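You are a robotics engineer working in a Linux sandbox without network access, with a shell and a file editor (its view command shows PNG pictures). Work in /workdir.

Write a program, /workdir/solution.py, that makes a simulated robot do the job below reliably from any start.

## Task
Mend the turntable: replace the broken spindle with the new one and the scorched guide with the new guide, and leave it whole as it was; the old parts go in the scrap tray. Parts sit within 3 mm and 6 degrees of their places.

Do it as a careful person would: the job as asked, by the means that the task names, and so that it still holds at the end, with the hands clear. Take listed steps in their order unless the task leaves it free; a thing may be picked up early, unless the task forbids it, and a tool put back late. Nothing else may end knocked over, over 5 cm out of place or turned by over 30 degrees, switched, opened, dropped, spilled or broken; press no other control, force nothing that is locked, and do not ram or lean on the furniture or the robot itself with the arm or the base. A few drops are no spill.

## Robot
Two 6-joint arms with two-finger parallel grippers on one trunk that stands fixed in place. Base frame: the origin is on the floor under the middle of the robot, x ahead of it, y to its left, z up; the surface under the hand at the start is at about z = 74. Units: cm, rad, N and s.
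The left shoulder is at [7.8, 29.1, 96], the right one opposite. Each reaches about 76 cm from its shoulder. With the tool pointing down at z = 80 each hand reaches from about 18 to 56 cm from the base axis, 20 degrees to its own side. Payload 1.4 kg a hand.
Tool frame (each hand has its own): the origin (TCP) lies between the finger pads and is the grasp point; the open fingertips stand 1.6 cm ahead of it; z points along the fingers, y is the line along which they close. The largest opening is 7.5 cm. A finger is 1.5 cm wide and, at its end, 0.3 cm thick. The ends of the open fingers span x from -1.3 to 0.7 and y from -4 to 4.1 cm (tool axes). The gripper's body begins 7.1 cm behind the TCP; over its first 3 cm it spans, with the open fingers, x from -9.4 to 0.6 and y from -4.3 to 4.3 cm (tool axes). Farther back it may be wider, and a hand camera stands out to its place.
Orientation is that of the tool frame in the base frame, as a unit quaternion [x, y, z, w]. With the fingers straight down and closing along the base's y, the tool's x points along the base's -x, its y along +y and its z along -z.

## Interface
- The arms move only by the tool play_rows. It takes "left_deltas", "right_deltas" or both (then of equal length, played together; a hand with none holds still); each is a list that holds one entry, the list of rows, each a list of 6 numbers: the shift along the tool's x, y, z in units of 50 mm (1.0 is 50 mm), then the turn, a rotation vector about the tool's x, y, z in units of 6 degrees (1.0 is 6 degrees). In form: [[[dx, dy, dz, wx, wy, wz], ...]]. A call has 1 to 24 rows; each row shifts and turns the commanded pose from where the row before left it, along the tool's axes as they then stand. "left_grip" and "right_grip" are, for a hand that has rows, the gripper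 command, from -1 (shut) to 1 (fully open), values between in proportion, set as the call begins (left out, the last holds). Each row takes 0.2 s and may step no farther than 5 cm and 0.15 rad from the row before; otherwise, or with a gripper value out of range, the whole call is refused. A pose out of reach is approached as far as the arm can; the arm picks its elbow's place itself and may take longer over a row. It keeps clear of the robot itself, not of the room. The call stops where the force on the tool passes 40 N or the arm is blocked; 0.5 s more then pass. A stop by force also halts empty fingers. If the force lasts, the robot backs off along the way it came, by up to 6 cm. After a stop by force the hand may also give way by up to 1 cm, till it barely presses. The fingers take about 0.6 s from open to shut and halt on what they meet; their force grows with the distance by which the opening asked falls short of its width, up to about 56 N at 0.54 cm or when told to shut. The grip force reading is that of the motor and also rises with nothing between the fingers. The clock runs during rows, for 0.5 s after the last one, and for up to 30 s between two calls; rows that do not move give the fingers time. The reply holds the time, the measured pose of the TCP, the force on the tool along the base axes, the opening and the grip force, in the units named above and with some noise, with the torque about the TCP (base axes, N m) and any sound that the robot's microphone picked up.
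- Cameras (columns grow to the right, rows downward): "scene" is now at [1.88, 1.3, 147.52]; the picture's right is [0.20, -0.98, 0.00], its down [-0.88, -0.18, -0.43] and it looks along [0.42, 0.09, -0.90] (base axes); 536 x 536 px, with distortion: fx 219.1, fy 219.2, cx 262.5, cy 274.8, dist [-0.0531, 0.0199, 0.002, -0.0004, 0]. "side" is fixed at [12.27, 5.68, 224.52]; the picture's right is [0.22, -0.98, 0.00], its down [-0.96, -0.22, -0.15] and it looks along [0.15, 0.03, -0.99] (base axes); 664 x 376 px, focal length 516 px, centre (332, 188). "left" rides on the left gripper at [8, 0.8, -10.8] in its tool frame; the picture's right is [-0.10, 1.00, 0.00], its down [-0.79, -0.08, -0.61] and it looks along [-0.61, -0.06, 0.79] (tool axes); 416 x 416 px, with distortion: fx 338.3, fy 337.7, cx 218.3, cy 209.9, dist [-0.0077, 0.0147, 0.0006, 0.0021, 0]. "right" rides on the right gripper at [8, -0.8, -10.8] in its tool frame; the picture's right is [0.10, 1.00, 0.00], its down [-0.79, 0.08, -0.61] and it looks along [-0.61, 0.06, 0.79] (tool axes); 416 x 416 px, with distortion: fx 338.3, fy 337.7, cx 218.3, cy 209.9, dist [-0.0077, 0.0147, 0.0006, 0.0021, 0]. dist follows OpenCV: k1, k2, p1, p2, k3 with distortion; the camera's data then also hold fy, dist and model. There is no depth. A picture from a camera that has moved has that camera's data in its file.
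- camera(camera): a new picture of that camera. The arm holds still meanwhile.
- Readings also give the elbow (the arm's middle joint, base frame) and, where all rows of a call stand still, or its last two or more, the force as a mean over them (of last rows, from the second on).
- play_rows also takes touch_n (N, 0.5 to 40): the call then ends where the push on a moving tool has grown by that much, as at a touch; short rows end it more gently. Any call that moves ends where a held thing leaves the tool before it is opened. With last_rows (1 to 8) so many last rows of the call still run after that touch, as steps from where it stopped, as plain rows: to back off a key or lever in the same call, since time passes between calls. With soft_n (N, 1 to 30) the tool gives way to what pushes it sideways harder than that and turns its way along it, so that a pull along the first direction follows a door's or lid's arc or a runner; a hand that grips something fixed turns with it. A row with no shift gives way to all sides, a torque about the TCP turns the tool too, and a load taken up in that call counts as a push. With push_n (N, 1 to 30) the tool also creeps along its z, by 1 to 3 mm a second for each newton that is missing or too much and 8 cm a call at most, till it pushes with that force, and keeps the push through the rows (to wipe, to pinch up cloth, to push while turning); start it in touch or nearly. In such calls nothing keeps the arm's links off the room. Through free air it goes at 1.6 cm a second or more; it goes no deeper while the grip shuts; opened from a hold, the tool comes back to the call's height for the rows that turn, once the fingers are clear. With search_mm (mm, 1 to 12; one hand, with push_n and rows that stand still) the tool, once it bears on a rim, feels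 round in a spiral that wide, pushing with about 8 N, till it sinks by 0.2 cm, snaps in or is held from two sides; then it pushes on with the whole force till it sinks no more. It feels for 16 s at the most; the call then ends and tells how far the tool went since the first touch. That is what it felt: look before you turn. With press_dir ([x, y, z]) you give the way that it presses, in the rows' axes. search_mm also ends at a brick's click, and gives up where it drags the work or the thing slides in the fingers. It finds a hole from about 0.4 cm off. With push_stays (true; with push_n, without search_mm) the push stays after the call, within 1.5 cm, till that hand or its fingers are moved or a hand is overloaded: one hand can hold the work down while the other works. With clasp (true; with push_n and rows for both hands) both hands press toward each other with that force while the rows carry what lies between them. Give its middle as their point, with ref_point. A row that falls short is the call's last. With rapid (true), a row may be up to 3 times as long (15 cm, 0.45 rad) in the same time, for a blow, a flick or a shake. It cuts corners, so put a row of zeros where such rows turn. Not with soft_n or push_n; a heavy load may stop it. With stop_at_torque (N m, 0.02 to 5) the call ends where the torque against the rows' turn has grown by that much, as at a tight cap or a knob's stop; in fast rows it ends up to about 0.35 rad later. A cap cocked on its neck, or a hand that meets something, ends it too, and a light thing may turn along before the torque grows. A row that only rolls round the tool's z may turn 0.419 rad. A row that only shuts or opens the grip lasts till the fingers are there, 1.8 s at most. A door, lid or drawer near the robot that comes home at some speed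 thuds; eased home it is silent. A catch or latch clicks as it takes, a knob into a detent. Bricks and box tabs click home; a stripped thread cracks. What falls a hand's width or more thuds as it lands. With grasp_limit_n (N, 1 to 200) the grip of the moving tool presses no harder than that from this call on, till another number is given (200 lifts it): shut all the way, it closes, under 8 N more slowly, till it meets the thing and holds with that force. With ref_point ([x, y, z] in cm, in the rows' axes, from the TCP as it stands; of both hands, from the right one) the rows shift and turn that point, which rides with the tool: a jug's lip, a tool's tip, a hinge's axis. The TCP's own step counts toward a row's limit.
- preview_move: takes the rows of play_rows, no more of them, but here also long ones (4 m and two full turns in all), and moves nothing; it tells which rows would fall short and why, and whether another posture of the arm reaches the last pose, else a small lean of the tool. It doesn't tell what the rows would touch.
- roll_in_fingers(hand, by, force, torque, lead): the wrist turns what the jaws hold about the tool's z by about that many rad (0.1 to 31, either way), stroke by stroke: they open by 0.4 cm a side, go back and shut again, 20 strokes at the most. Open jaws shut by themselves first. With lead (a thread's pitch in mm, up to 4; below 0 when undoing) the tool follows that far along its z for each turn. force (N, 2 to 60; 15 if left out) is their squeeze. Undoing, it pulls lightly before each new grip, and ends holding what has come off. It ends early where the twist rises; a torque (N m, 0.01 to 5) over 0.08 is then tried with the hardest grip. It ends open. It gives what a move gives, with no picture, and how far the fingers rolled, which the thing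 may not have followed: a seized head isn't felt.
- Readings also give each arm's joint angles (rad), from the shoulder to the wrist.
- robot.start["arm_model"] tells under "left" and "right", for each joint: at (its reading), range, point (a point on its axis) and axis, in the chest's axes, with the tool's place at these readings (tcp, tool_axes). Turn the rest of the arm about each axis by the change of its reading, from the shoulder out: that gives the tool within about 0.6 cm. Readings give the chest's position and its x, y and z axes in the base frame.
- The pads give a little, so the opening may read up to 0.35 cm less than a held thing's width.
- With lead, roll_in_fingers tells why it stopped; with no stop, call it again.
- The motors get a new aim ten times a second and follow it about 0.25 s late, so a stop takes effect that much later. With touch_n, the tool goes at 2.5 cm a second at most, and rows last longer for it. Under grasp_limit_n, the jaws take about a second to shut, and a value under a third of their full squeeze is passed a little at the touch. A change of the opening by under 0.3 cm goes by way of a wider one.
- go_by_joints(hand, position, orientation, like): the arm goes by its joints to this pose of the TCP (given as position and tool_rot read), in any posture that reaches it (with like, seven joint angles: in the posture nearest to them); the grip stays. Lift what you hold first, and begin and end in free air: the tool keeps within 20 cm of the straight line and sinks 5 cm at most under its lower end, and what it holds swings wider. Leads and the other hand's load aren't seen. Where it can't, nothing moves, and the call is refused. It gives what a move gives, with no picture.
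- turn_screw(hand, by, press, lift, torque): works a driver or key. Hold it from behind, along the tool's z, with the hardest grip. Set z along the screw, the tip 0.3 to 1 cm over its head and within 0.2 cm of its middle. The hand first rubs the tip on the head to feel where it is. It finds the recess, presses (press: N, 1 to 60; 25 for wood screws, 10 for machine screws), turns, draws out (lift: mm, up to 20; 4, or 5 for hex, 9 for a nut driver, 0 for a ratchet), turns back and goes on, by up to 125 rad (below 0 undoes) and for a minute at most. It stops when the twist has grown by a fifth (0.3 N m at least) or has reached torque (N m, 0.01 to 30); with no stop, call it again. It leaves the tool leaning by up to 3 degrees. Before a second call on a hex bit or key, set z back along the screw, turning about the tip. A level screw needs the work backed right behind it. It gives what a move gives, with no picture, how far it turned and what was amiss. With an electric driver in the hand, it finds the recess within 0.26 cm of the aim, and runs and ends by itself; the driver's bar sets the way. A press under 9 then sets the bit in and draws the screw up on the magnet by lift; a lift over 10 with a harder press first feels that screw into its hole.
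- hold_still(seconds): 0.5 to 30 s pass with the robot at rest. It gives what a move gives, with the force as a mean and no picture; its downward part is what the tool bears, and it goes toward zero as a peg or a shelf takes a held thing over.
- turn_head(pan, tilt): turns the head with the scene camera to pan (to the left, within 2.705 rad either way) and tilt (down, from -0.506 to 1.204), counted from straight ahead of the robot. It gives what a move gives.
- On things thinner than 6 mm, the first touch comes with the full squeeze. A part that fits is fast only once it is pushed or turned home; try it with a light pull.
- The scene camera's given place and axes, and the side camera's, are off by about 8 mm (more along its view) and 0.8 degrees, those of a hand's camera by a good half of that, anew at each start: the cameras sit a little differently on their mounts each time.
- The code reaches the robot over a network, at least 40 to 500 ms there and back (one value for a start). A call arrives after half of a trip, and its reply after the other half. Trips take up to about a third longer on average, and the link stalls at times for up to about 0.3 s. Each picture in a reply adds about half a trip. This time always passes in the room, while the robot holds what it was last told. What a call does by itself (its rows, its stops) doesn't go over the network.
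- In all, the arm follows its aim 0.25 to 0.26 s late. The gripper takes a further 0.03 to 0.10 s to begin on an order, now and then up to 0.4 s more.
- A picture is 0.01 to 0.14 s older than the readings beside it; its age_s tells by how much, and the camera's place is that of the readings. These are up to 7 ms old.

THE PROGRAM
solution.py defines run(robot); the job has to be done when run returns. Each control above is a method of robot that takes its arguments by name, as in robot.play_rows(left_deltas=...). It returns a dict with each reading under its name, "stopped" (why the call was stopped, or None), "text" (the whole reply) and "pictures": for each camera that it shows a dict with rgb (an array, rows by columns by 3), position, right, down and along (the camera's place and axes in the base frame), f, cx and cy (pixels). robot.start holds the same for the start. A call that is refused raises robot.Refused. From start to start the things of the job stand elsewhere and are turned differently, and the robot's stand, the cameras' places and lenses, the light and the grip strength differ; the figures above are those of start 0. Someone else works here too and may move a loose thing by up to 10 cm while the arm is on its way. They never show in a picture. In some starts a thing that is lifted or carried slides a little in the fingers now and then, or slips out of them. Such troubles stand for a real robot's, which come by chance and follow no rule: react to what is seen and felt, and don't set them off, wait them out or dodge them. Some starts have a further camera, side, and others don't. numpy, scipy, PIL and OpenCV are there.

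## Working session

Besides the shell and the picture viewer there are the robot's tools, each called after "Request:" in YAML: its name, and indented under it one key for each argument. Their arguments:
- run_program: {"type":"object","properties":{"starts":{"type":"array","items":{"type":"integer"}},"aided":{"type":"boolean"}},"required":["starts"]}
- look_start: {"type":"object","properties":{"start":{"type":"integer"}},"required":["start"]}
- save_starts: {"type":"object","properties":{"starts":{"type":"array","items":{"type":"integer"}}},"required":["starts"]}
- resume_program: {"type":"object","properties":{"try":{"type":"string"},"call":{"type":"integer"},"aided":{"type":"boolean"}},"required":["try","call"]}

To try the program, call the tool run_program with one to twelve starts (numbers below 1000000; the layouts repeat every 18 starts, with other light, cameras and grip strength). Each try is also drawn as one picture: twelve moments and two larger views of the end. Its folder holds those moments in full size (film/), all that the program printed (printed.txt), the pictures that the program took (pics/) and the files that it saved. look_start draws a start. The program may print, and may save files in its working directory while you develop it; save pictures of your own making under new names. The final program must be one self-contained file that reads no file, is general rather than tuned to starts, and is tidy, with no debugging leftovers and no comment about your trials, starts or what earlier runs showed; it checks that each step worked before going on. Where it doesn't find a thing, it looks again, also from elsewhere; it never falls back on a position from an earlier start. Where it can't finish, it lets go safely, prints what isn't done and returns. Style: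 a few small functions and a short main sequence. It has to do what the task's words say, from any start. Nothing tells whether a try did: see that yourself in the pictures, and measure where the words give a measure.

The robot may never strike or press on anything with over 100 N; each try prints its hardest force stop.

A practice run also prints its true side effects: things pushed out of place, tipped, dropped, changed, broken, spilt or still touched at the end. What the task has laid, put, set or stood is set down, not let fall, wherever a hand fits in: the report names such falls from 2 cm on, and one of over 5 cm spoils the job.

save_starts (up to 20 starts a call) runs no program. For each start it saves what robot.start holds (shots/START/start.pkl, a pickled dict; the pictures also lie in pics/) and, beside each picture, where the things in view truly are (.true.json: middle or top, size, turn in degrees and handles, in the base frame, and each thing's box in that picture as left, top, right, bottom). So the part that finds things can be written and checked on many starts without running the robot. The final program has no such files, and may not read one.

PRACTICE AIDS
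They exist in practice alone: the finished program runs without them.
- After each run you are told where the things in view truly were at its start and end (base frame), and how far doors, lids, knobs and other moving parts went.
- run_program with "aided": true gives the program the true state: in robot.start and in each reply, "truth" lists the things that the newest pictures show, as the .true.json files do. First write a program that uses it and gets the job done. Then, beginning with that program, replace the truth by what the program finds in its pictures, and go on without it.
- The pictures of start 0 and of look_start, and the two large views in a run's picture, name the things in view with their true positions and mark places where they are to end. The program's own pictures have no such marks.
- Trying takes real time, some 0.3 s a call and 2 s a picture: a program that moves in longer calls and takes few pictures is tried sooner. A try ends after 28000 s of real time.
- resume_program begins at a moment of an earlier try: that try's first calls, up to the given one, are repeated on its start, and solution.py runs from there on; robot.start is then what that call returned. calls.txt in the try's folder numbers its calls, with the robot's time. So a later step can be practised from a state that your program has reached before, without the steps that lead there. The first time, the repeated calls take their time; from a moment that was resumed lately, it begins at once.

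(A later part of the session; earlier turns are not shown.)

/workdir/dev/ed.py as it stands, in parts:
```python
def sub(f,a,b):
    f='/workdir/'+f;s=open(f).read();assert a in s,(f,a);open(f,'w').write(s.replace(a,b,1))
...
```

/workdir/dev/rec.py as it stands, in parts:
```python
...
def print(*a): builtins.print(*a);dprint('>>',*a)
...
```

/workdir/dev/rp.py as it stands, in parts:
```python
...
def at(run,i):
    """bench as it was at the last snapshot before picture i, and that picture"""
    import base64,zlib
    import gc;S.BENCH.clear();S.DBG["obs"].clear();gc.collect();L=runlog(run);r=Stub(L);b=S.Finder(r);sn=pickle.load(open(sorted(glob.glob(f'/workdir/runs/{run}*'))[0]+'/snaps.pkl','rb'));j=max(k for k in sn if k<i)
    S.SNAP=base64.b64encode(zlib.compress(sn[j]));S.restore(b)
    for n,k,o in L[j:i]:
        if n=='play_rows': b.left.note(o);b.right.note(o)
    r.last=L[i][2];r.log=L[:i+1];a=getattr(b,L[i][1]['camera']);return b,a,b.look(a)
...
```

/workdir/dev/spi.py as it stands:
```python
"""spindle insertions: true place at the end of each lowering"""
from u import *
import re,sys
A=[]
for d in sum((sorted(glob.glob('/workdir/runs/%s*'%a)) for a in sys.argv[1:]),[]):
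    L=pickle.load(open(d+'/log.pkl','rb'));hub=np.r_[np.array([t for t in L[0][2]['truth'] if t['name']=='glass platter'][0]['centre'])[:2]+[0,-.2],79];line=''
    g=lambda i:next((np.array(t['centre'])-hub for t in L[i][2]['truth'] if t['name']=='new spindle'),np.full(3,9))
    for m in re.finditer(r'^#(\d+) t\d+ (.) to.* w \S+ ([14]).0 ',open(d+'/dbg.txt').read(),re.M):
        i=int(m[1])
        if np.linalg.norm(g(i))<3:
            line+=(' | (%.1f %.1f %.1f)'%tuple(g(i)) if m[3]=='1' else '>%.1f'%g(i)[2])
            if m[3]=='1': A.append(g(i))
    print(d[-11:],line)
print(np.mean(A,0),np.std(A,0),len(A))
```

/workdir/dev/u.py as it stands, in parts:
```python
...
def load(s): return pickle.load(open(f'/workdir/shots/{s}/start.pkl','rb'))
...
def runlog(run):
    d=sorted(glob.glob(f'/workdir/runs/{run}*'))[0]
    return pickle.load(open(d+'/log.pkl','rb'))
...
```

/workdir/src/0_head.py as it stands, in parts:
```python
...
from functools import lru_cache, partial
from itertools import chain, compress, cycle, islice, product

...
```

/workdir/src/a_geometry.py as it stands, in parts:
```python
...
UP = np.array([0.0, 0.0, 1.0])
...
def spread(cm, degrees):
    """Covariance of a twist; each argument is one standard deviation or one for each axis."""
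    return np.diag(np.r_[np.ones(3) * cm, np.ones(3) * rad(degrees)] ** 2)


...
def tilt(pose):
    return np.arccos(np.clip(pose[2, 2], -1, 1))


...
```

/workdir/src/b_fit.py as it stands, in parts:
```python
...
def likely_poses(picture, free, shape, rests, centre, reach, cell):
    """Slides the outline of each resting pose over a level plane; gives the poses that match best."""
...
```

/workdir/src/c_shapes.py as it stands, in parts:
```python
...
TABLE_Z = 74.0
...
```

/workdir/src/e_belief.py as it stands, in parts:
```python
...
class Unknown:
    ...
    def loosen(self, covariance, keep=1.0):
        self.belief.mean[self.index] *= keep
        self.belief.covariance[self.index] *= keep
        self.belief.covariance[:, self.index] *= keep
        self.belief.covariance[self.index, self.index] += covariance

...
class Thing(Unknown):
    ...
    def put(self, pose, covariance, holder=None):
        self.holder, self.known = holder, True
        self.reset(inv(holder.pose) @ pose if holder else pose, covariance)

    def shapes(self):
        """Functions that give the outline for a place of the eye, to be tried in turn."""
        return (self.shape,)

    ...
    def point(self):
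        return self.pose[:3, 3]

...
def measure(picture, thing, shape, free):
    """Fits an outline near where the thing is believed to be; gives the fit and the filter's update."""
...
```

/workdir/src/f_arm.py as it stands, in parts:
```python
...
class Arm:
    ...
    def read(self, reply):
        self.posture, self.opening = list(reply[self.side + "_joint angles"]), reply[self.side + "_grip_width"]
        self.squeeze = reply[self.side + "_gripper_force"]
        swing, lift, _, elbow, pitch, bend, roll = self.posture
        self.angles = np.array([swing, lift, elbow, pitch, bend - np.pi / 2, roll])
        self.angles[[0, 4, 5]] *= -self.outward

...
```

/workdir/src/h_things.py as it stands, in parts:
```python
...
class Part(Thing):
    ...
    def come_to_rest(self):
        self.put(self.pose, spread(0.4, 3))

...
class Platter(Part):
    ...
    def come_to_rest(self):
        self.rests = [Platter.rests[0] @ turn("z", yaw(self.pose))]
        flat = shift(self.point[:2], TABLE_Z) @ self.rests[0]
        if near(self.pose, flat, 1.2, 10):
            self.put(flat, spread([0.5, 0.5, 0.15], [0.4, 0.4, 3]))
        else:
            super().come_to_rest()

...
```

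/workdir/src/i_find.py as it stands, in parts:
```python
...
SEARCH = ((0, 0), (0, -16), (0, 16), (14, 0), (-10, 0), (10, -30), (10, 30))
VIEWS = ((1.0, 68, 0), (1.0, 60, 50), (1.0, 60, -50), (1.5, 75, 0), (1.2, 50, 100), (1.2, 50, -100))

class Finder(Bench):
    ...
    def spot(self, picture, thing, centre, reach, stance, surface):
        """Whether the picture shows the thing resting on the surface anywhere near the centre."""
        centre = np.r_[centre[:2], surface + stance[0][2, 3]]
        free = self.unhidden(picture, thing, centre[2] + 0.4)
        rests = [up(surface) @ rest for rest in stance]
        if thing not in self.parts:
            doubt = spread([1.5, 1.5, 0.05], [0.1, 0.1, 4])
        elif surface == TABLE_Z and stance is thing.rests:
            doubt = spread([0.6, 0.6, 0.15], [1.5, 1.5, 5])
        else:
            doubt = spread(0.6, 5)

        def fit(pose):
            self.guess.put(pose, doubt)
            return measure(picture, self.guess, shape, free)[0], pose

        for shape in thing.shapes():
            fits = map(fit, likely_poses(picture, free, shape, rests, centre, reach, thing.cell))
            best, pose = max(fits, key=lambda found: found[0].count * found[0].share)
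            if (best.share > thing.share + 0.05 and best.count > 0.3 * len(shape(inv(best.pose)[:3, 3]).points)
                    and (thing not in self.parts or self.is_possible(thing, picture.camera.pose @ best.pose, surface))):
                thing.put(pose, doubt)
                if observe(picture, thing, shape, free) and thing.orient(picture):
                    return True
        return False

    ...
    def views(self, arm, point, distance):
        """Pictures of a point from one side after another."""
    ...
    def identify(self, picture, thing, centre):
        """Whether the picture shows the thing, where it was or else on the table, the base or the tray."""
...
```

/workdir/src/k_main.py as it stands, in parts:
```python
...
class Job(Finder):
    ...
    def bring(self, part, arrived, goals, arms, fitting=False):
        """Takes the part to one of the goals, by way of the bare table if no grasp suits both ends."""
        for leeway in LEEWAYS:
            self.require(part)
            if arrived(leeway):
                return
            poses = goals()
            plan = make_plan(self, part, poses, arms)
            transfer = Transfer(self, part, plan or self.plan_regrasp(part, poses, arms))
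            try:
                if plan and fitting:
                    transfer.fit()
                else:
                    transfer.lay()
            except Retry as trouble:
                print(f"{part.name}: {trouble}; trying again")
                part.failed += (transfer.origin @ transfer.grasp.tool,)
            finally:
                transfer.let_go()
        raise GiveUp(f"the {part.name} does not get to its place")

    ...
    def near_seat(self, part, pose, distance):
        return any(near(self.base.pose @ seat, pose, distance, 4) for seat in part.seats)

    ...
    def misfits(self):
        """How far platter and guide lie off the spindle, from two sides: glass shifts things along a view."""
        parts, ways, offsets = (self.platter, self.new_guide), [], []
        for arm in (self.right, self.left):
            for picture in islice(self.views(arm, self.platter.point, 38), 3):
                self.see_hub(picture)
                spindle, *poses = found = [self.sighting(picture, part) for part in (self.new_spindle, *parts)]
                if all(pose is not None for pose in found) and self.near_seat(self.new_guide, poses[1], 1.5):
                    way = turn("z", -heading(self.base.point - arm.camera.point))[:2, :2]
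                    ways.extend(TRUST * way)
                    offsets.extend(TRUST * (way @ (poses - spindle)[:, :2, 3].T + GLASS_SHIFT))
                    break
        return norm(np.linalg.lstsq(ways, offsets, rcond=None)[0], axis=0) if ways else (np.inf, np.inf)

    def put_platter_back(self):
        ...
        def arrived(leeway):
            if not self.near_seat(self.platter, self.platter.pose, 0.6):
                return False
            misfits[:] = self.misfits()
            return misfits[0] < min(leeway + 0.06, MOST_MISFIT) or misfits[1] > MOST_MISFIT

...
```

```bash
cd /workdir/dev && python ev.py 044_start43 250 400 | cut -c1-200; grep -n "MISFIT\|sight" ../runs/044_start43/dbg.txt | cut -c1-200 | head -20; cat > t.py <<'E'
from u import *
L=runlog('044_start43')
last=None
for i,(n,k,o) in enumerate(L):
    if i<240: continue
    t={t['name']:t for t in o.get('truth',[])}
    s=[(nm,t[nm].get('centre'),t[nm].get('tilt')) for nm in ('new guide','glass platter') if nm in t]
    if i<420 and n=='play_rows' and s!=last: print(i,s,o['left_grip_width'],o['left_position'])
    last=s
print([t['name'] for t in L[400][2]['truth']])
E
python t.py | cut -c1-200 | head -120
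```

```text
259 r new spindle OK 0.70/80 rel [0.03 0.04 1.61] -89.8 0.6 TRUE [43.0, 12.8, 79.0] -90.0 0
259 r glass platter OK 0.97/88 rel [ 0.58 -0.4 4. ] -0.9 1.1 TRUE [43.6, 12.6, 81.6] -92.0 1
   #260l z83.1 w0.43  
269 r glass platter NO 0.72/63 rel [0.26 0.05 4.14] 0.7 1.1 TRUE [43.3, 13.2, 81.5] -91.0 2
269 r glass platter OK 0.78/67 rel [0.28 0.15 4.06] 0.8 1.0 TRUE [43.3, 13.2, 81.5] -91.0 2
   #272l z82.6 w0.38 0 #274l z88.1 w2.40  
277 r glass platter OK 0.99/71 rel [-0.15 0.38 3.47] 0.6 5.5 TRUE [42.9, 13.3, 81.2] -90.0 6
   #293l z84.1 w0.46  
297 r glass platter OK 0.97/61 rel [-0.05 -0.09 7.43] 0.2 1.0 TRUE [43.2, 13.0, 85.2] -89.0 1
303 r glass platter OK 0.96/90 rel [0.32 0.08 4.09] 0.3 1.4 TRUE [43.6, 13.2, 81.8] -89.0 2
313 r glass platter OK 0.96/89 rel [ 0.29 -0.07 4.17] 0.0 1.5 TRUE [43.5, 13.1, 81.8] -89.0 2
   #320l z88.3 w2.43  
323 r new spindle OK 0.78/89 rel [0.05 0.05 1.6 ] -89.8 0.9 TRUE [43.0, 12.8, 79.1] -90.0 0
323 r glass platter OK 0.83/70 rel [-0.39 -0.01 3.65] -0.3 3.9 TRUE [42.7, 13.0, 81.2] -89.0 6
   #349l z84.3 w0.43  #351l z86. w0.00 STOP stopped in row 10 (left hand): the  
>> glass platter: it is not between the fingers; trying again
   #354l z93.7 w2.40  
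358 r new spindle OK 0.82/87 rel [0.05 0.06 1.59] -89.9 0.9 TRUE [43.0, 12.8, 79.0] -90.0 0
358 r glass platter NO 0.22/10 [42.93 11.6 89.91] 0.1 9.3 TRUE [42.3, 11.6, 81.6] -91.0 0
358 r glass platter OK 0.95/56 rel [-0.43 -1.16 2.96] 0.1 0.9 TRUE [42.3, 11.6, 81.6] -91.0 0
   #384l z84.5 w0.41  
388 r glass platter OK 1.00/75 rel [ 0.17 -0.1 7.63] 0.3 1.3 TRUE [43.3, 12.8, 85.4] -89.0 1
393 r glass platter OK 1.00/103 rel [ 0.39 -0.05 4.11] -0.0 2.1 TRUE [43.5, 13.0, 81.8] -89.0 2
240 [('new guide', [43.0, 13.0, 79.2], 0), ('glass platter', [43.5, 63.2, 75.2], 0)] 2.4 [32.53, 68.98, 76.72]
242 [('new guide', [43.0, 13.0, 79.2], 0), ('glass platter', [43.5, 63.3, 75.4], 1)] 0.51 [32.39, 68.96, 76.6]
243 [('new guide', [43.0, 13.0, 79.2], 0), ('glass platter', [43.7, 63.6, 77.8], 1)] 0.51 [32.65, 68.98, 79.25]
244 [('new guide', [43.0, 13.0, 79.2], 0), ('glass platter', [43.6, 63.5, 79.4], 1)] 0.51 [32.58, 68.88, 80.92]
245 [('new guide', [43.0, 13.0, 79.2], 0), ('glass platter', [44.2, 39.2, 84.6], 3)] 0.43 [35.02, 47.23, 85.34]
246 [('new guide', [43.3, 8.2, 80.0], 3), ('glass platter', [44.7, 13.0, 82.9], 10)] 0.46 [37.98, 22.97, 87.11]
249 [('new guide', [42.9, 8.2, 80.0], 2), ('glass platter', [44.2, 12.1, 81.7], 2)] 0.49 [37.62, 23.2, 83.92]
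250 [('new guide', [42.9, 8.2, 80.0], 2), ('glass platter', [44.1, 12.1, 81.7], 2)] 0.49 [37.59, 23.19, 83.94]
251 [('new guide', [42.4, 8.5, 80.0], 2), ('glass platter', [43.7, 12.5, 81.6], 1)] 0.46 [37.22, 23.64, 83.63]
252 [('new guide', [42.4, 8.5, 79.9], 1), ('glass platter', [43.7, 12.5, 81.6], 1)] 0.46 [37.24, 23.66, 83.59]
253 [('new guide', [42.4, 8.5, 79.9], 1), ('glass platter', [43.7, 12.5, 81.6], 0)] 0.46 [37.24, 23.6, 83.38]
254 [('new guide', [42.4, 8.5, 79.9], 1), ('glass platter', [43.6, 12.5, 81.6], 1)] 0.46 [37.19, 23.73, 83.23]
256 [('new guide', [42.4, 8.5, 79.9], 1), ('glass platter', [43.6, 12.5, 81.6], 2)] 0.46 [37.2, 23.75, 83.11]
257 [('new guide', [42.4, 8.5, 79.9], 1), ('glass platter', [43.6, 12.6, 81.6], 1)] 0.46 [37.22, 23.82, 83.3]
260 [('new guide', [42.1, 8.6, 79.9], 1), ('glass platter', [43.1, 13.0, 81.4], 1)] 0.43 [36.48, 24.09, 83.13]
261 [('new guide', [42.1, 8.7, 79.9], 2), ('glass platter', [43.2, 13.3, 81.4], 2)] 0.43 [36.55, 24.32, 83.19]
263 [('new guide', [42.1, 8.7, 79.9], 2), ('glass platter', [43.2, 13.3, 81.4], 1)] 0.43 [36.63, 24.22, 83.42]
264 [('new guide', [42.2, 8.7, 80.0], 2), ('glass platter', [43.3, 13.2, 81.5], 1)] 0.43 [36.66, 24.19, 83.63]
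266 [('new guide', [42.2, 8.7, 80.0], 2), ('glass platter', [43.3, 13.2, 81.5], 2)] 0.43 [36.67, 24.16, 83.63]
270 [('new guide', [42.2, 8.6, 80.0], 2), ('glass platter', [43.3, 13.1, 81.5], 2)] 0.43 [36.72, 24.06, 83.64]
271 [('new guide', [42.1, 8.6, 79.9], 1), ('glass platter', [43.1, 13.1, 81.3], 3)] 0.41 [36.36, 24.0, 82.85]
272 [('new guide', [41.8, 8.8, 79.9], 1), ('glass platter', [42.9, 13.3, 81.3], 5)] 0.38 [36.17, 24.32, 82.51]
273 [('new guide', [41.8, 8.8, 79.9], 1), ('glass platter', [42.9, 13.3, 81.2], 6)] 2.4 [36.17, 24.34, 82.51]
284 [('new guide', [41.9, 8.7, 79.9], 1), ('glass platter', [42.8, 13.5, 81.8], 9)] 0.41 [36.39, 23.83, 81.39]
285 [('new guide', [42.2, 8.5, 79.9], 1), ('glass platter', [43.1, 13.2, 81.2], 6)] 2.4 [36.4, 23.75, 81.45]
288 [('new guide', [42.2, 8.6, 79.9], 1), ('glass platter', [42.9, 13.4, 81.7], 9)] 0.43 [36.49, 23.76, 81.22]
289 [('new guide', [42.2, 8.5, 79.9], 1), ('glass platter', [43.0, 13.1, 81.2], 6)] 2.43 [36.59, 23.61, 81.37]
292 [('new guide', [42.2, 8.6, 79.9], 1), ('glass platter', [42.9, 13.3, 81.4], 7)] 0.49 [36.6, 23.73, 81.18]
293 [('new guide', [42.2, 8.6, 79.9], 1), ('glass platter', [42.9, 13.5, 83.8], 7)] 0.46 [36.42, 23.55, 84.03]
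294 [('new guide', [42.2, 8.6, 79.9], 1), ('glass platter', [43.0, 13.3, 85.4], 6)] 0.46 [36.61, 23.41, 85.87]
295 [('new guide', [42.2, 8.6, 79.9], 1), ('glass platter', [43.1, 13.1, 85.2], 1)] 0.46 [36.84, 23.1, 86.46]
296 [('new guide', [42.2, 8.6, 79.9], 1), ('glass platter', [43.2, 13.0, 85.2], 1)] 0.46 [36.89, 23.11, 86.47]
298 [('new guide', [42.2, 8.6, 79.9], 1), ('glass platter', [44.1, 13.3, 82.2], 3)] 0.46 [37.72, 23.32, 83.29]
299 [('new guide', [42.2, 8.6, 79.9], 1), ('glass platter', [43.7, 13.3, 82.0], 2)] 0.46 [37.38, 23.31, 83.07]
300 [('new guide', [42.2, 8.6, 79.9], 1), ('glass platter', [43.6, 13.2, 81.8], 2)] 0.46 [37.22, 23.28, 82.97]
301 [('new guide', [42.2, 8.6, 79.9], 1), ('glass platter', [43.5, 13.2, 81.8], 2)] 0.46 [37.21, 23.3, 82.97]
302 [('new guide', [42.2, 8.6, 79.9], 1), ('glass platter', [43.6, 13.2, 81.8], 2)] 0.46 [37.21, 23.3, 82.97]
308 [('new guide', [42.2, 8.6, 79.9], 1), ('glass platter', [43.5, 13.1, 81.8], 2)] 0.46 [37.19, 23.15, 82.96]
317 [('new guide', [41.9, 8.6, 80.0], 3), ('glass platter', [43.1, 12.7, 81.6], 2)] 0.46 [36.82, 22.94, 82.44]
318 [('new guide', [41.5, 8.8, 80.0], 2), ('glass platter', [42.7, 12.9, 81.4], 2)] 0.43 [36.25, 23.13, 82.12]
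319 [('new guide', [41.5, 8.8, 79.9], 1), ('glass platter', [42.7, 13.0, 81.2], 6)] 2.43 [36.24, 23.12, 82.1]
332 [('new guide', [41.4, 8.9, 80.0], 2), ('glass platter', [42.7, 13.1, 81.3], 6)] 0.38 [45.0, 25.19, 81.53]
333 [('new guide', [41.4, 8.9, 79.9], 1), ('glass platter', [42.8, 13.1, 81.2], 6)] 2.4 [44.81, 25.03, 81.64]
336 [('new guide', [41.3, 9.0, 80.0], 2), ('glass platter', [42.8, 13.3, 81.3], 7)] 0.41 [44.93, 25.16, 81.15]
337 [('new guide', [41.4, 8.9, 79.9], 1), ('glass platter', [42.9, 13.3, 81.2], 6)] 2.4 [44.85, 24.81, 81.4]
340 [('new guide', [41.3, 9.1, 80.0], 2), ('glass platter', [42.9, 13.3, 81.3], 6)] 0.43 [44.96, 25.21, 81.11]
341 [('new guide', [41.3, 9.1, 79.9], 2), ('glass platter', [42.9, 13.3, 81.2], 6)] 2.43 [44.9, 24.78, 81.41]
344 [('new guide', [41.3, 8.8, 79.9], 1), ('glass platter', [42.8, 13.3, 81.3], 7)] 0.43 [45.0, 25.13, 81.02]
345 [('new guide', [41.3, 8.8, 79.9], 1), ('glass platter', [42.9, 13.3, 81.2], 6)] 2.4 [44.88, 24.61, 81.37]
348 [('new guide', [41.2, 8.9, 79.9], 1), ('glass platter', [42.6, 13.1, 81.4], 8)] 0.43 [44.76, 24.92, 80.84]
349 [('new guide', [41.2, 8.9, 79.9], 1), ('glass platter', [42.6, 12.8, 83.6], 6)] 0.43 [44.42, 24.6, 83.75]
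350 [('new guide', [41.3, 8.8, 79.9], 1), ('glass platter', [42.3, 11.6, 81.6], 0)] 0.0 [44.55, 23.26, 87.8]
365 [('new guide', [41.3, 8.8, 79.9], 1), ('glass platter', [42.3, 11.6, 81.6], 2)] 2.4 [36.22, 22.19, 81.95]
366 [('new guide', [41.3, 8.8, 80.1], 3), ('glass platter', [42.5, 11.8, 81.8], 5)] 0.41 [36.28, 22.1, 81.91]
367 [('new guide', [41.6, 8.6, 79.9], 2), ('glass platter', [42.7, 11.3, 81.7], 2)] 2.4 [36.3, 22.14, 81.92]
368 [('new guide', [41.6, 8.6, 80.0], 2), ('glass platter', [42.7, 11.3, 81.7], 3)] 2.4 [36.45, 22.12, 81.78]
370 [('new guide', [41.5, 8.7, 80.2], 5), ('glass platter', [42.6, 11.6, 81.8], 6)] 0.41 [36.52, 22.09, 81.79]
371 [('new guide', [41.7, 8.6, 80.0], 2), ('glass platter', [42.8, 11.2, 81.7], 3)] 2.4 [36.51, 22.11, 81.79]
372 [('new guide', [41.7, 8.6, 80.0], 3), ('glass platter', [42.8, 11.2, 81.7], 3)] 2.4 [36.47, 22.04, 81.67]
373 [('new guide', [41.7, 8.6, 80.0], 3), ('glass platter', [42.8, 11.2, 81.7], 4)] 2.4 [36.48, 22.07, 81.67]
374 [('new guide', [41.7, 8.6, 80.2], 5), ('glass platter', [42.6, 11.5, 81.8], 6)] 0.41 [36.6, 21.98, 81.69]
375 [('new guide', [41.9, 8.5, 80.0], 3), ('glass platter', [42.9, 11.1, 81.7], 3)] 2.4 [36.61, 22.01, 81.68]
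376 [('new guide', [41.9, 8.5, 80.2], 5), ('glass platter', [42.8, 11.1, 81.8], 5)] 2.4 [36.58, 22.07, 81.4]
378 [('new guide', [41.9, 8.5, 80.3], 7), ('glass platter', [42.7, 11.5, 81.8], 8)] 0.38 [36.69, 22.02, 81.46]
379 [('new guide', [42.1, 8.4, 80.1], 4), ('glass platter', [42.9, 11.1, 81.8], 5)] 2.4 [36.65, 22.05, 81.42]
380 [('new guide', [42.1, 8.4, 80.2], 5), ('glass platter', [42.9, 11.1, 81.8], 5)] 2.4 [36.63, 21.98, 81.35]
382 [('new guide', [42.1, 8.5, 80.3], 7), ('glass platter', [42.6, 11.5, 81.8], 8)] 0.41 [36.68, 21.97, 81.42]
383 [('new guide', [42.1, 8.4, 79.9], 1), ('glass platter', [42.3, 12.3, 82.6], 2)] 0.41 [36.01, 22.41, 84.17]
385 [('new guide', [42.1, 8.4, 79.9], 1), ('glass platter', [42.4, 12.2, 84.6], 1)] 0.41 [36.16, 22.26, 86.04]
386 [('new guide', [42.1, 8.4, 79.9], 1), ('glass platter', [43.3, 12.8, 85.4], 1)] 0.41 [37.12, 23.12, 86.56]
389 [('new guide', [42.2, 8.4, 79.9], 2), ('glass platter', [43.5, 13.0, 81.8], 2)] 0.41 [37.42, 23.32, 83.07]
390 [('new guide', [42.2, 8.4, 79.9], 1), ('glass platter', [43.5, 13.0, 81.8], 2)] 0.41 [37.41, 23.3, 83.08]
391 [('new guide', [42.1, 8.4, 80.0], 2), ('glass platter', [43.5, 13.0, 81.8], 2)] 0.41 [37.34, 23.29, 83.04]
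392 [('new guide', [42.1, 8.4, 79.9], 2), ('glass platter', [43.5, 13.0, 81.8], 2)] 0.41 [37.35, 23.28, 83.04]
394 [('new guide', [42.1, 8.4, 79.9], 1), ('glass platter', [43.5, 13.0, 81.9], 2)] 0.41 [37.35, 23.28, 83.07]
397 [('new guide', [42.1, 8.4, 79.9], 1), ('glass platter', [43.4, 13.0, 81.9], 2)] 0.41 [37.34, 23.34, 83.07]
398 [('new guide', [42.1, 8.4, 79.9], 1), ('glass platter', [43.3, 13.0, 81.9], 2)] 0.41 [37.19, 23.36, 83.1]
404 [('new guide', [42.1, 8.4, 79.9], 1), ('glass platter', [43.3, 13.1, 81.9], 2)] 0.41 [37.22, 23.38, 83.11]
405 [('new guide', [42.1, 8.4, 79.9], 1), ('glass platter', [43.4, 13.1, 82.0], 2)] 0.41 [37.33, 23.39, 83.18]
406 [('new guide', [42.2, 8.4, 80.0], 3), ('glass platter', [43.3, 12.9, 81.5], 1)] 0.41 [37.07, 23.17, 82.52]
407 [('new guide', [42.0, 8.5, 80.0], 2), ('glass platter', [43.1, 13.0, 81.4], 1)] 0.41 [36.73, 23.31, 82.37]
408 [('new guide', [42.0, 8.5, 79.9], 1), ('glass platter', [43.1, 13.2, 81.2], 6)] 2.4 [36.72, 23.38, 82.33]
['new guide', 'glass platter', 'new spindle', 'scrap', 'first new guide wheel', 'drilled block', 'scrap tray', 'leaflet']
```

```bash
cd /workdir/dev && python ev.py 044_start64 190 300 | cut -c1-200; grep -n "guide" ../runs/044_start64/dbg.txt | grep "pic 2[2-9]" | cut -c1-220 | head -40
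```

```text
194 l new spindle OK 0.86/80 rel [ 0.22 -0.05 3.3 ] -89.8 0.5 TRUE [48.1, 12.7, 80.9] -90.0 1
   #199l z87.2 w6.99  
204 r new spindle OK 0.89/92 rel [0.05 0.18 1.49] -89.7 0.3 TRUE [48.0, 12.8, 79.2] -90.0 0
===== replace_guide 204
206 r scorched guide OK 0.86/108 rel [ 0.1 -0.19 0.39] 79.6 0.2 TRUE [48.1, 12.8, 79.2] -40.0 0
   #211r z84.5 w1.94  #219r z83.9 w0.27  
221 r scorched guide OK 0.89/72 rel [-0.18 -0.37 2.9 ] 80.3 0.4 TRUE [47.9, 12.4, 81.7] -40.0 1
225 r scorched guide NO 0.01/1 [ 54.11 -18.62 78.01] 75.5 0.5 TRUE [55.0, -18.8, 77.7] -45.0 2
225 r scorched guide OK 0.85/70 [ 54.08 -18.62 77.96] 75.3 0.8 TRUE [55.0, -18.8, 77.7] -45.0 2
   #229r z82.6 w1.89  
232 r scorched guide NO 0.31/46 [ 54.27 -18.6 75.14] 75.3 0.1 TRUE [55.3, -18.7, 75.1] -45.0 0
232 r scorched guide OK 0.92/136 [ 54.42 -18.69 75.35] 74.7 0.4 TRUE [55.3, -18.7, 75.1] -45.0 0
238 l new guide OK 0.93/156 [44.94 42.25 74.86] 54.4 0.4 TRUE [46.1, 42.0, 74.7] -66.0 0
241 l glass platter OK 1.00/98 [42.59 64.48 76.32] 13.0 0.2 TRUE [43.6, 64.1, 75.2] -79.0 0
   #249l z80.7 w1.92  #258l z79.3 w0.30  
260 l new guide OK 1.00/48 [44.94 42.44 77.63] 54.7 0.2 TRUE [46.2, 42.0, 77.5] -66.0 0
   #262l z83.8 w0.00 STOP stopped in row 14 (left hand): the  
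>> new guide: it is not between the fingers; trying again
   #265l z92.4 w1.89  
269 l new guide NO 0.01/2 [47.5 33.48 84.49] 60.7 0.3 TRUE [47.7, 45.4, 75.8] -64.0 8
269 l new guide OK 0.73/108 [47.04 45.85 74.8 ] 53.8 3.0 TRUE [47.7, 45.4, 75.8] -64.0 8
277 l new guide NO 0.38/35 [47.05 45.85 74.8 ] 53.8 3.0 TRUE [47.7, 45.4, 75.8] -64.0 8
>> new guide: it has been moved; trying again
282 l new guide OK 0.66/117 [46.85 45.82 74.83] 54.4 3.0 TRUE [47.7, 45.4, 75.8] -64.0 8
289 l new guide NO 0.52/40 [46.86 45.81 74.84] 54.3 3.0 TRUE [47.7, 45.4, 75.8] -64.0 8
>> new guide: it has been moved; trying again
293 l new guide OK 0.66/113 [46.88 45.76 74.87] 54.5 3.0 TRUE [47.7, 45.4, 75.8] -64.0 8
300 l new guide NO 0.29/30 [46.87 45.76 74.88] 54.5 3.0 TRUE [47.7, 45.4, 75.8] -64.0 8
>> new guide: it has been moved; trying again
164:   pic 221 r scorched guide OK 0.89/72 chi 1 [46.91 12.75 81.9 ] yaw 80.3 tilt 0.4 rel [-0.18 -0.37  2.9 ] TRUE [47.9, 12.4, 81.7] -40.0 1
166:   pic 225 r scorched guide NO 0.01/1 chi 0 [ 54.11 -18.62  78.01] yaw 75.5 tilt 0.5  TRUE [55.0, -18.8, 77.7] -45.0 2
167:   pic 225 r scorched guide OK* 0.85/70 chi 2 [ 54.08 -18.62  77.96] yaw 75.3 tilt 0.8  TRUE [55.0, -18.8, 77.7] -45.0 2
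172:   pic 232 r scorched guide NO 0.31/46 chi 25 [ 54.27 -18.6   75.14] yaw 75.3 tilt 0.1  TRUE [55.3, -18.7, 75.1] -45.0 0
173:   pic 232 r scorched guide OK* 0.92/136 chi 1 [ 54.42 -18.69  75.35] yaw 74.7 tilt 0.4  TRUE [55.3, -18.7, 75.1] -45.0 0
177:   pic 238 l new guide OK 0.93/156 chi 0 [44.94 42.25 74.86] yaw 54.4 tilt 0.4  TRUE [46.1, 42.0, 74.7] -66.0 0
181:   pic 244 l new guide OK 0.95/156 chi 1 [44.89 42.42 74.85] yaw 54.6 tilt 0.4  TRUE [46.1, 42.0, 74.7] -66.0 0
186:   pic 251 l new guide OK 0.88/92 chi 4 [44.9  42.35 74.86] yaw 54.4 tilt 0.4  TRUE [46.1, 42.0, 74.7] -66.0 0
189:   pic 255 l new guide OK 0.86/76 chi 2 [44.89 42.36 74.86] yaw 54.4 tilt 0.3  TRUE [46.1, 42.0, 74.7] -66.0 0
192:   pic 260 l new guide OK 1.00/48 chi 0 [44.94 42.44 77.63] yaw 54.7 tilt 0.2  TRUE [46.2, 42.0, 77.5] -66.0 0
198:   pic 269 l new guide NO 0.01/2 chi 1 [47.5  33.48 84.49] yaw 60.7 tilt 0.3  TRUE [47.7, 45.4, 75.8] -64.0 8
199:   pic 269 l new guide OK* 0.73/108 chi 6 [47.04 45.85 74.8 ] yaw 53.8 tilt 3.0  TRUE [47.7, 45.4, 75.8] -64.0 8
205:   pic 277 l new guide NO 0.38/35 chi 23 [47.05 45.85 74.8 ] yaw 53.8 tilt 3.0  TRUE [47.7, 45.4, 75.8] -64.0 8
209:   pic 282 l new guide NO 0.57/91 chi 5 [47.05 45.85 74.8 ] yaw 53.8 tilt 3.0  TRUE [47.7, 45.4, 75.8] -64.0 8
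210:   pic 282 l new guide OK* 0.66/117 chi 4 [46.85 45.82 74.83] yaw 54.4 tilt 3.0  TRUE [47.7, 45.4, 75.8] -64.0 8
216:   pic 289 l new guide NO 0.52/40 chi 17 [46.86 45.81 74.84] yaw 54.3 tilt 3.0  TRUE [47.7, 45.4, 75.8] -64.0 8
220:   pic 293 l new guide NO 0.55/86 chi 2 [46.86 45.81 74.84] yaw 54.3 tilt 3.0  TRUE [47.7, 45.4, 75.8] -64.0 8
221:   pic 293 l new guide OK* 0.66/113 chi 2 [46.88 45.76 74.87] yaw 54.5 tilt 3.0  TRUE [47.7, 45.4, 75.8] -64.0 8
```

```bash
cd /workdir/dev && cat ed.py && cat > e.py <<'E'
from ed import *
sub('k_main','''            if not self.near_seat(self.platter, self.platter.pose, 0.6):
                return False
            misfits[:] = self.misfits()
''','''            if self.platter.point[2] < self.base.point[2] + 2:
                return False
            misfits[:] = self.misfits()
            if not self.near_seat(self.platter, self.platter.pose, 0.6):
                misfits[0] = np.inf
''')
sub('k_main','''islice(self.views(arm, self.platter.point, 38), 3)''','''islice(self.views(arm, self.base.point + 3 * UP, 38), 3)''')
sub('k_main','''                part.failed += (transfer.origin @ transfer.grasp.tool,)
''','''                part.failed += (transfer.origin @ transfer.grasp.tool,)
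                part.loosen(spread(0.4, 3))
''')
sub('i_find','''        if thing not in self.parts:
            doubt = spread([1.5, 1.5, 0.05], [0.1, 0.1, 4])
        elif surface == TABLE_Z and stance is thing.rests:
            doubt = spread([0.6, 0.6, 0.15], [1.5, 1.5, 5])
        else:
            doubt = spread(0.6, 5)

        def fit(pose):
            self.guess.put(pose, doubt)
            return measure(picture, self.guess, shape, free)[0], pose

        for shape in thing.shapes():
            fits = map(fit, likely_poses(picture, free, shape, rests, centre, reach, thing.cell))
            best, pose = max(fits, key=lambda found: found[0].count * found[0].share)
''','''        if thing not in self.parts:
            doubts = [spread([1.5, 1.5, 0.05], [0.1, 0.1, 4])]
        elif surface == TABLE_Z and stance is thing.rests:
            doubts = [spread([0.6, 0.6, 0.15], [1.5, 1.5, 5]), LOOSE]
        else:
            doubts = [LOOSE]

        def fit(pose, doubt):
            self.guess.put(pose, doubt)
            found, _ = measure(picture, self.guess, shape, free)
            return found.count * found.share * (0.8 if doubt is LOOSE else 1), found, pose, doubt

        for shape in thing.shapes():
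            poses = likely_poses(picture, free, shape, rests, centre, reach, thing.cell)
            _, best, pose, doubt = max(starmap(fit, product(poses, doubts)), key=lambda found: found[0])
''')
sub('i_find','''VIEWS = (''','''LOOSE = spread(0.6, 5)
VIEWS = (''')
sub('0_head','islice, product','islice, product, starmap')
E
python e.py; cat > t.py <<'E'
from rp import *
import time
for i in (269,282,293):
    b,a,p=at('044_start64',i)
    g=b.new_guide
    if g.holder: g.come_to_rest()
    t=time.time();print(b.identify(p,g,g.point),np.round(g.point,2),np.degrees(S.tilt(g.pose)),time.time()-t)
E
python t.py
```

```text
def sub(f,a,b):
    f='/workdir/'+f;s=open(f).read();assert a in s,(f,a);open(f,'w').write(s.replace(a,b,1))
def cut(f,a,b,new=''):
    f='/workdir/'+f;s=open(f).read();i=s.index(a);j=s.index(b,i+1) if b else len(s);open(f,'w').write(s[:i]+new+s[j:])
   pic 269 l new guide NO 0.03/4 chi 2 [47.5  33.48 84.49] yaw 60.7 tilt 0.3  TRUE [47.7, 45.4, 75.8] -64.0 8
   pic 269 l new guide OK* 0.72/106 chi 6 [47.04 45.86 74.8 ] yaw 53.7 tilt 3.0  TRUE [47.7, 45.4, 75.8] -64.0 8
True [47.04 45.86 74.8 ] 3.0298853738876335 1.5647106170654297
   pic 282 l new guide NO 0.58/92 chi 5 [47.05 45.85 74.8 ] yaw 53.8 tilt 3.0  TRUE [47.7, 45.4, 75.8] -64.0 8
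   pic 282 l new guide OK* 0.65/116 chi 4 [46.85 45.82 74.84] yaw 54.4 tilt 3.0  TRUE [47.7, 45.4, 75.8] -64.0 8
True [46.85 45.82 74.84] 2.9741116899266187 0.224531888961792
   pic 293 l new guide NO 0.54/85 chi 2 [46.86 45.81 74.84] yaw 54.3 tilt 3.0  TRUE [47.7, 45.4, 75.8] -64.0 8
   pic 293 l new guide OK* 0.66/113 chi 2 [46.88 45.76 74.87] yaw 54.5 tilt 3.0  TRUE [47.7, 45.4, 75.8] -64.0 8
True [46.88 45.76 74.87] 3.0037960256201393 0.2080395221710205Traceback (most recent call last):
  File "/workdir/dev/e.py", line 2, in <module>
    sub('k_main','''            if not self.near_seat(self.platter, self.platter.pose, 0.6):
    ~~~^^^^^^^^^^^^^^^^^^^^^^^^^^^^^^^^^^^^^^^^^^^^^^^^^^^^^^^^^^^^^^^^^^^^^^^^^^^^^^^^^^^^^
                    return False
                    ^^^^^^^^^^^^
    ...<5 lines>...
                    misfits[0] = np.inf
                    ^^^^^^^^^^^^^^^^^^^
    ''')
    ^^^^
  File "/workdir/dev/ed.py", line 2, in sub
    f='/workdir/'+f;s=open(f).read();assert a in s,(f,a);open(f,'w').write(s.replace(a,b,1))
                      ~~~~^^^
FileNotFoundError: [Errno 2] No such file or directory: '/workdir/k_main'
```

```bash
cd /workdir/dev && cat > ed.py <<'E'
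def P(f): return '/workdir/'+f if '/' in f else '/workdir/src/%s.py'%f
def sub(f,a,b):
    f=P(f);s=open(f).read();assert a in s,(f,a);open(f,'w').write(s.replace(a,b,1))
def cut(f,a,b,new=''):
    f=P(f);s=open(f).read();i=s.index(a);j=s.index(b,i+1) if b else len(s);open(f,'w').write(s[:i]+new+s[j:])
E
python e.py; python t.py
```

```text
   pic 269 l new guide NO 0.03/4 chi 2 [47.5  33.48 84.49] yaw 60.7 tilt 0.3  TRUE [47.7, 45.4, 75.8] -64.0 8
   pic 269 l new guide OK 0.95/119 chi 5 [46.75 45.78 75.63] yaw 56.3 tilt 8.1  TRUE [47.7, 45.4, 75.8] -64.0 8
True [46.75 45.78 75.63] 8.122180333210851 0.987330436706543
   pic 282 l new guide NO 0.58/92 chi 5 [47.05 45.85 74.8 ] yaw 53.8 tilt 3.0  TRUE [47.7, 45.4, 75.8] -64.0 8
   pic 282 l new guide OK* 0.65/116 chi 4 [46.85 45.82 74.84] yaw 54.4 tilt 3.0  TRUE [47.7, 45.4, 75.8] -64.0 8
True [46.85 45.82 74.84] 2.9741116899266187 0.20522594451904297
   pic 293 l new guide NO 0.54/85 chi 2 [46.86 45.81 74.84] yaw 54.3 tilt 3.0  TRUE [47.7, 45.4, 75.8] -64.0 8
   pic 293 l new guide OK* 0.66/113 chi 2 [46.88 45.76 74.87] yaw 54.5 tilt 3.0  TRUE [47.7, 45.4, 75.8] -64.0 8
True [46.88 45.76 74.87] 3.0037960256201393 0.18979358673095703
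```

```bash
cd /workdir/dev && cat > t.py <<'E'
from u import *
for d in sorted(glob.glob('/workdir/runs/044*')):
    L=pickle.load(open(d+'/log.pkl','rb'))
    out=[];last=None
    for i,(n,k,o) in enumerate(L):
        for t in o.get('truth',[]):
            if t['name']=='new spindle':
                s=(tuple(t['centre']),t.get('tilt'),t.get('turn') or t.get('yaw'))
                if s!=last and abs(t['centre'][2]-79.1)<.25: out.append((i,)+s)
                last=s
    print(d[-11:],out[-6:])
print([t for t in L[-1][2].get('truth',[])+L[0][2]['truth'] if 'spindle' in t['name']])
E
python t.py; python spi.py 044 | tail -40 | cut -c1-200
```

```text
044_start37 [(145, (38.0, 12.8, 79.1), 1, -90.0), (146, (38.0, 12.8, 79.0), 0, -90.0)]
044_start42 [(154, (43.0, -2.2, 79.0), 0, -91.0), (385, (43.0, -2.2, 79.1), 0, -91.0), (386, (43.0, -2.2, 79.0), 0, -91.0)]
044_start43 [(857, (43.0, 12.8, 79.1), 0, -90.0), (858, (43.0, 12.8, 79.0), 0, -90.0), (869, (43.0, 12.8, 79.1), 0, -90.0), (870, (43.0, 12.8, 79.0), 0, -90.0), (900, (43.0, 12.8, 79.1), 0, -90.0), (901, (43.0, 12.8, 79.0), 0, -90.0)]
044_start45 [(257, (43.0, -7.2, 79.1), 1, -90.0), (258, (43.0, -7.2, 79.0), 0, -90.0)]
044_start46 [(200, (48.0, 12.8, 79.1), 1, -90.0), (201, (48.0, 12.8, 79.2), 0, -90.0), (322, (48.0, 12.8, 79.2), 1, -90.0), (323, (48.0, 12.8, 79.1), 0, -90.0)]
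044_start47 [(147, (43.0, 7.8, 79.1), 0, -90.0), (148, (43.0, 7.8, 79.0), 0, -90.0)]
044_start48 [(131, (48.0, -7.2, 79.1), 1, -91.0), (132, (48.0, -7.2, 79.0), 0, -91.0)]
044_start49 [(133, (43.0, 7.8, 79.1), 0, -90.0), (134, (43.0, 7.8, 79.0), 0, -90.0), (256, (43.0, 7.8, 79.1), 0, -90.0), (257, (43.0, 7.8, 79.0), 0, -90.0)]
044_start51 [(149, (48.0, 2.8, 79.1), 1, -90.0), (150, (48.0, 2.8, 79.0), 0, -90.0), (285, (48.0, 2.8, 79.1), 0, -90.0), (286, (48.0, 2.8, 79.0), 0, -90.0)]
044_start53 [(145, (43.0, 12.8, 79.0), 0, -91.0), (146, (43.0, 12.8, 79.0), 0, -90.0)]
044_start64 [(196, (48.0, 12.8, 79.0), 1, -90.0), (197, (48.0, 12.8, 79.0), 0, -90.0), (200, (48.0, 12.8, 79.2), 0, -90.0)]
044_start82 [(203, (48.0, 12.8, 79.2), 0, -90.0), (204, (48.0, 12.8, 79.2), 0, -97.0), (205, (48.0, 12.8, 79.2), 0, -96.0), (206, (48.0, 12.8, 79.2), 0, -90.0), (359, (48.0, 12.8, 79.2), 1, -90.0), (360, (48.0, 12.8, 79.1), 0, -90.0)]
[{'name': 'new spindle', 'centre': [48.0, 12.8, 79.1], 'size': [4.6, 5.4, 2.9], 'yaw': -90.0, 'tilt': 0, 'foot_top_z': [77.6, 80.5]}, {'name': 'broken spindle', 'centre': [55.3, -18.9, 75.8], 'size': [4.6, 4.8, 2.9], 'yaw': -98.0, 'tilt': 0, 'foot_top_z': [74.4, 77.3]}, {'name': 'new spindle', 'centre': [31.5, -14.1, 75.2], 'size': [4.6, 5.4, 2.9], 'yaw': -95.0, 'tilt': 57, 'foot_top_z': [71.5, 78.9]}]
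044_start37  | (0.0 -0.1 0.8)>0.1 | (0.0 0.0 0.0) | (0.0 0.0 0.0) | (0.0 0.0 0.0)
044_start42  | (0.0 -0.2 0.9)>0.0 | (0.0 0.0 0.0) | (0.0 0.0 0.0) | (0.0 0.0 0.0) | (0.0 0.0 0.0) | (0.0 0.0 0.0) | (0.0 0.0 0.0)
044_start43  | (0.0 -0.2 0.9)>0.1 | (0.0 0.0 0.0) | (0.0 0.0 0.0) | (0.0 0.0 0.0) | (0.0 0.0 0.0) | (0.0 0.0 0.0) | (0.0 0.0 0.0) | (0.0 0.0 0.0) | (0.0 0.0 0.0) | (0.0 0.0 0.0) | (0.0 0.0 0.0) | (0.0
044_start45  | (0.1 0.2 1.4) | (0.1 0.2 1.4) | (0.1 0.1 1.3) | (0.2 0.1 1.4) | (0.2 0.2 1.4) | (0.2 0.2 1.4) | (-0.1 0.0 0.8)>0.1 | (0.0 0.0 0.0) | (0.0 0.0 0.0) | (0.0 0.0 0.0)
044_start46  | (-0.2 0.0 1.0)>0.9 | (-0.2 0.0 0.9)>0.9 | (-0.2 0.0 1.4)>0.1 | (0.0 0.0 0.2) | (0.0 0.0 0.2) | (0.0 0.0 0.2)
044_start47  | (-0.1 -0.1 0.9)>0.1 | (0.0 0.0 0.0) | (0.0 0.0 0.0) | (0.0 0.0 0.0)
044_start48  | (0.0 -0.1 0.8)>0.1 | (0.0 0.0 0.0) | (0.0 0.0 0.0) | (0.0 0.0 0.0)
044_start49  | (-0.1 0.0 1.0)>0.1 | (0.0 0.0 0.0) | (0.0 0.0 0.0) | (0.0 0.0 0.0)
044_start51  | (-0.1 -0.1 0.9)>0.1 | (0.0 0.0 0.0) | (0.0 0.0 0.0) | (0.0 0.0 0.0)
044_start53  | (0.0 -0.1 0.9)>0.0 | (0.0 0.0 0.0) | (0.0 0.0 0.0) | (0.0 0.0 0.0)
044_start64  | (-0.2 -0.1 1.0)>0.9 | (-0.1 0.0 1.2)>0.0 | (0.0 0.0 0.2)
044_start82  | (-0.2 0.0 1.1)>0.3 | (0.0 0.0 0.2) | (0.0 0.0 0.2) | (0.0 0.0 0.2)
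[-0.008 -0.     0.306] [0.07  0.063 0.483] 80
```

```bash
cd /workdir/dev && cat > t.py <<'E'
from u import *
for run,lo,hi,h in (('044_start64',186,204,'left'),('044_start82',196,208,'left'),('044_start46',194,204,'left'),('044_start47',141,150,'right')):
    L=runlog(run);print(run,[ (t['centre'],t['foot_top_z']) for t in L[0][2]['truth'] if t['name']=='broken spindle'])
    for i in range(lo,hi):
        n,k,o=L[i]
        t=[t for t in o.get('truth',[]) if t['name']=='new spindle']
        if n=='play_rows' and t: print(' ',i,[x for x in k if 'deltas' in x or 'grip' in x][-1],o[h+'_position'],o[h+'_grip_width'],o[h+'_contact_force'],t[0]['centre'],t[0]['yaw'],t[0]['tilt'],t[0]['foot_top_z'],o.get('heard') or '', [l for l in o['text'].split('\n') if 'sound' in l or 'click' in l])
E
python t.py | cut -c1-220
```

```text
044_start64 []
  186 left_deltas [47.83, 12.74, 82.93] 5.21 [-5.2, 1.2, -1.4] [48.0, 12.7, 80.8] -90.0 1 [79.3, 82.3]  []
  187 left_deltas [48.03, 12.62, 83.09] 5.21 [-1.9, 0.5, -0.8] [48.2, 12.7, 81.0] -90.0 1 [79.5, 82.5]  []
  188 left_deltas [48.03, 12.62, 83.09] 5.21 [-4.1, 0.1, -2.2] [48.2, 12.7, 81.0] -90.0 1 [79.5, 82.5]  []
  190 left_deltas [48.06, 12.64, 83.12] 5.21 [1.1, -0.1, 0.1] [48.2, 12.7, 81.0] -90.0 1 [79.5, 82.5]  []
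  191 left_deltas [48.06, 12.6, 83.13] 5.21 [4.0, -1.1, -0.2] [48.2, 12.7, 81.0] -90.0 1 [79.5, 82.5]  []
  192 left_deltas [47.95, 12.6, 83.06] 5.21 [2.7, -0.4, -1.2] [48.1, 12.7, 80.9] -90.0 1 [79.4, 82.4]  []
  193 left_deltas [47.96, 12.6, 83.06] 5.21 [1.4, -0.1, -1.3] [48.1, 12.7, 80.9] -90.0 1 [79.4, 82.4]  []
  195 left_deltas [47.72, 12.73, 82.2] 5.21 [-1.7, 0.7, 1.3] [47.9, 12.8, 80.2] -90.0 1 [78.7, 81.7]  []
  196 left_deltas [47.92, 12.8, 80.98] 5.21 [-8.2, 2.5, 3.4] [48.0, 12.8, 79.0] -90.0 1 [77.5, 80.6] snap []
  197 left_grip [47.88, 12.75, 81.13] 7.02 [-1.6, 0.7, -0.6] [48.0, 12.8, 79.0] -90.0 0 [77.6, 80.5]  []
  198 left_deltas [47.57, 13.55, 81.44] 7.02 [-9.4, 2.1, 0.8] [48.0, 12.8, 79.0] -90.0 0 [77.6, 80.5]  []
  199 left_deltas [47.58, 13.43, 80.86] 6.99 [-12.4, 3.2, 3.5] [48.0, 12.8, 79.0] -90.0 0 [77.6, 80.5]  []
  200 left_deltas [32.87, 42.18, 97.44] 7.02 [3.9, 1.7, 1.3] [48.0, 12.8, 79.2] -90.0 0 [77.7, 80.6] pop []
  201 left_deltas [32.98, 42.08, 97.41] 7.02 [-0.2, 0.5, -0.1] [48.0, 12.8, 79.2] -90.0 0 [77.7, 80.6]  []
  202 right_deltas [32.98, 42.07, 97.41] 7.02 [-0.4, 0.5, 0.6] [48.0, 12.8, 79.2] -90.0 0 [77.7, 80.6]  []
  203 right_deltas [32.98, 42.07, 97.41] 7.02 [-0.1, 0.4, -0.1] [48.0, 12.8, 79.2] -90.0 0 [77.7, 80.6]  []
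044_start82 []
  196 left_deltas [47.84, 12.49, 82.52] 5.18 [7.0, -3.0, -0.1] [48.0, 12.7, 80.8] -90.0 2 [79.2, 82.3]  []
  197 left_deltas [48.0, 12.51, 83.0] 5.18 [2.9, -0.7, -0.1] [48.2, 12.6, 81.3] -90.0 2 [79.7, 82.9]  []
  198 left_deltas [48.05, 12.48, 83.03] 5.18 [-0.7, -0.2, -0.5] [48.3, 12.6, 81.3] -90.0 2 [79.8, 82.9]  []
  199 left_deltas [48.18, 12.46, 83.21] 5.18 [-8.0, 2.6, -1.0] [48.5, 12.5, 81.5] -90.0 3 [79.9, 83.2]  []
  200 left_deltas [47.92, 12.57, 82.83] 5.18 [-4.2, 1.1, -0.4] [48.2, 12.6, 81.1] -90.0 2 [79.6, 82.7]  []
  201 left_deltas [47.63, 12.67, 81.68] 5.18 [-3.9, 1.8, 1.7] [47.8, 12.8, 80.1] -90.0 1 [78.6, 81.6]  []
  202 left_deltas [47.89, 12.66, 80.78] 5.18 [-3.2, 2.3, 4.5] [48.0, 12.8, 79.3] -90.0 0 [77.8, 80.7]  []
  203 left_grip [47.51, 13.07, 81.04] 6.97 [-5.1, 1.2, 0.8] [48.0, 12.8, 79.2] -90.0 0 [77.7, 80.6]  []
  204 left_deltas [46.67, 12.99, 80.85] 6.92 [-16.4, 7.1, 11.6] [48.0, 12.8, 79.2] -97.0 0 [77.7, 80.6]  []
  205 left_deltas [46.81, 13.04, 80.94] 6.94 [-9.0, 3.5, 5.7] [48.0, 12.8, 79.2] -96.0 0 [77.7, 80.6]  []
  206 left_deltas [32.37, 42.35, 97.51] 6.97 [5.1, 1.9, 1.4] [48.0, 12.8, 79.2] -90.0 0 [77.7, 80.6]  []
  207 left_deltas [32.48, 42.24, 97.47] 6.97 [-1.5, -0.4, -0.2] [48.0, 12.8, 79.2] -90.0 0 [77.7, 80.6]  []
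044_start46 []
  194 left_deltas [47.8, 12.64, 82.86] 5.22 [1.0, -0.4, -1.1] [48.1, 12.8, 81.0] -90.0 2 [79.4, 82.6]  []
  195 left_deltas [47.8, 12.64, 82.86] 5.22 [1.5, 0.1, -1.4] [48.1, 12.8, 81.0] -90.0 2 [79.4, 82.6]  []
  197 left_deltas [47.8, 12.64, 82.87] 5.22 [2.1, -0.2, 0.2] [48.1, 12.8, 81.0] -90.0 2 [79.4, 82.6]  []
  199 left_deltas [47.51, 12.78, 82.12] 5.22 [-1.1, -0.1, 1.3] [47.8, 12.8, 80.4] -90.0 1 [78.8, 81.9]  []
  200 left_deltas [47.82, 12.68, 80.82] 5.22 [1.7, -0.5, 3.6] [48.0, 12.8, 79.1] -90.0 1 [77.6, 80.6]  []
  201 left_grip [47.7, 12.66, 80.94] 7.02 [-4.2, 1.0, -0.1] [48.0, 12.8, 79.2] -90.0 0 [77.7, 80.6]  []
  202 left_deltas [48.45, 13.08, 84.53] 7.02 [-1.8, 1.2, -1.0] [48.0, 12.8, 79.2] -90.0 0 [77.7, 80.6]  []
  203 left_deltas [32.6, 42.0, 97.24] 7.02 [-0.7, 0.1, -0.8] [48.0, 12.8, 79.2] -90.0 0 [77.7, 80.6]  []
044_start47 []
  141 right_deltas [42.01, 9.06, 83.68] 3.86 [2.4, 1.4, -0.2] [43.2, 7.9, 80.8] -90.0 1 [79.3, 82.4]  []
  142 right_deltas [41.81, 8.89, 83.42] 3.86 [-2.9, -2.8, -1.7] [43.0, 7.7, 80.6] -90.0 1 [79.1, 82.1]  []
  143 right_deltas [41.93, 9.04, 83.65] 3.86 [0.5, 0.9, -0.7] [43.1, 7.9, 80.8] -90.0 1 [79.3, 82.3]  []
  144 right_deltas [41.94, 9.03, 83.64] 3.86 [-0.2, -0.2, -0.3] [43.1, 7.9, 80.8] -90.0 1 [79.3, 82.3]  []
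  146 right_deltas [41.77, 8.83, 82.6] 3.86 [-0.5, 0.3, 3.4] [42.9, 7.7, 79.9] -90.0 0 [78.4, 81.4]  []
  147 right_deltas [41.83, 8.99, 81.67] 3.86 [-0.5, -1.3, 6.3] [43.0, 7.8, 79.1] -90.0 0 [77.6, 80.5] snap []
  148 right_grip [41.96, 8.92, 81.84] 5.56 [-0.1, 0.3, 0.1] [43.0, 7.8, 79.0] -90.0 0 [77.6, 80.5]  []
  149 right_deltas [41.96, 8.92, 81.84] 5.56 [-0.2, 0.1, 1.0] [43.0, 7.8, 79.0] -90.0 0 [77.6, 80.5]  []
```

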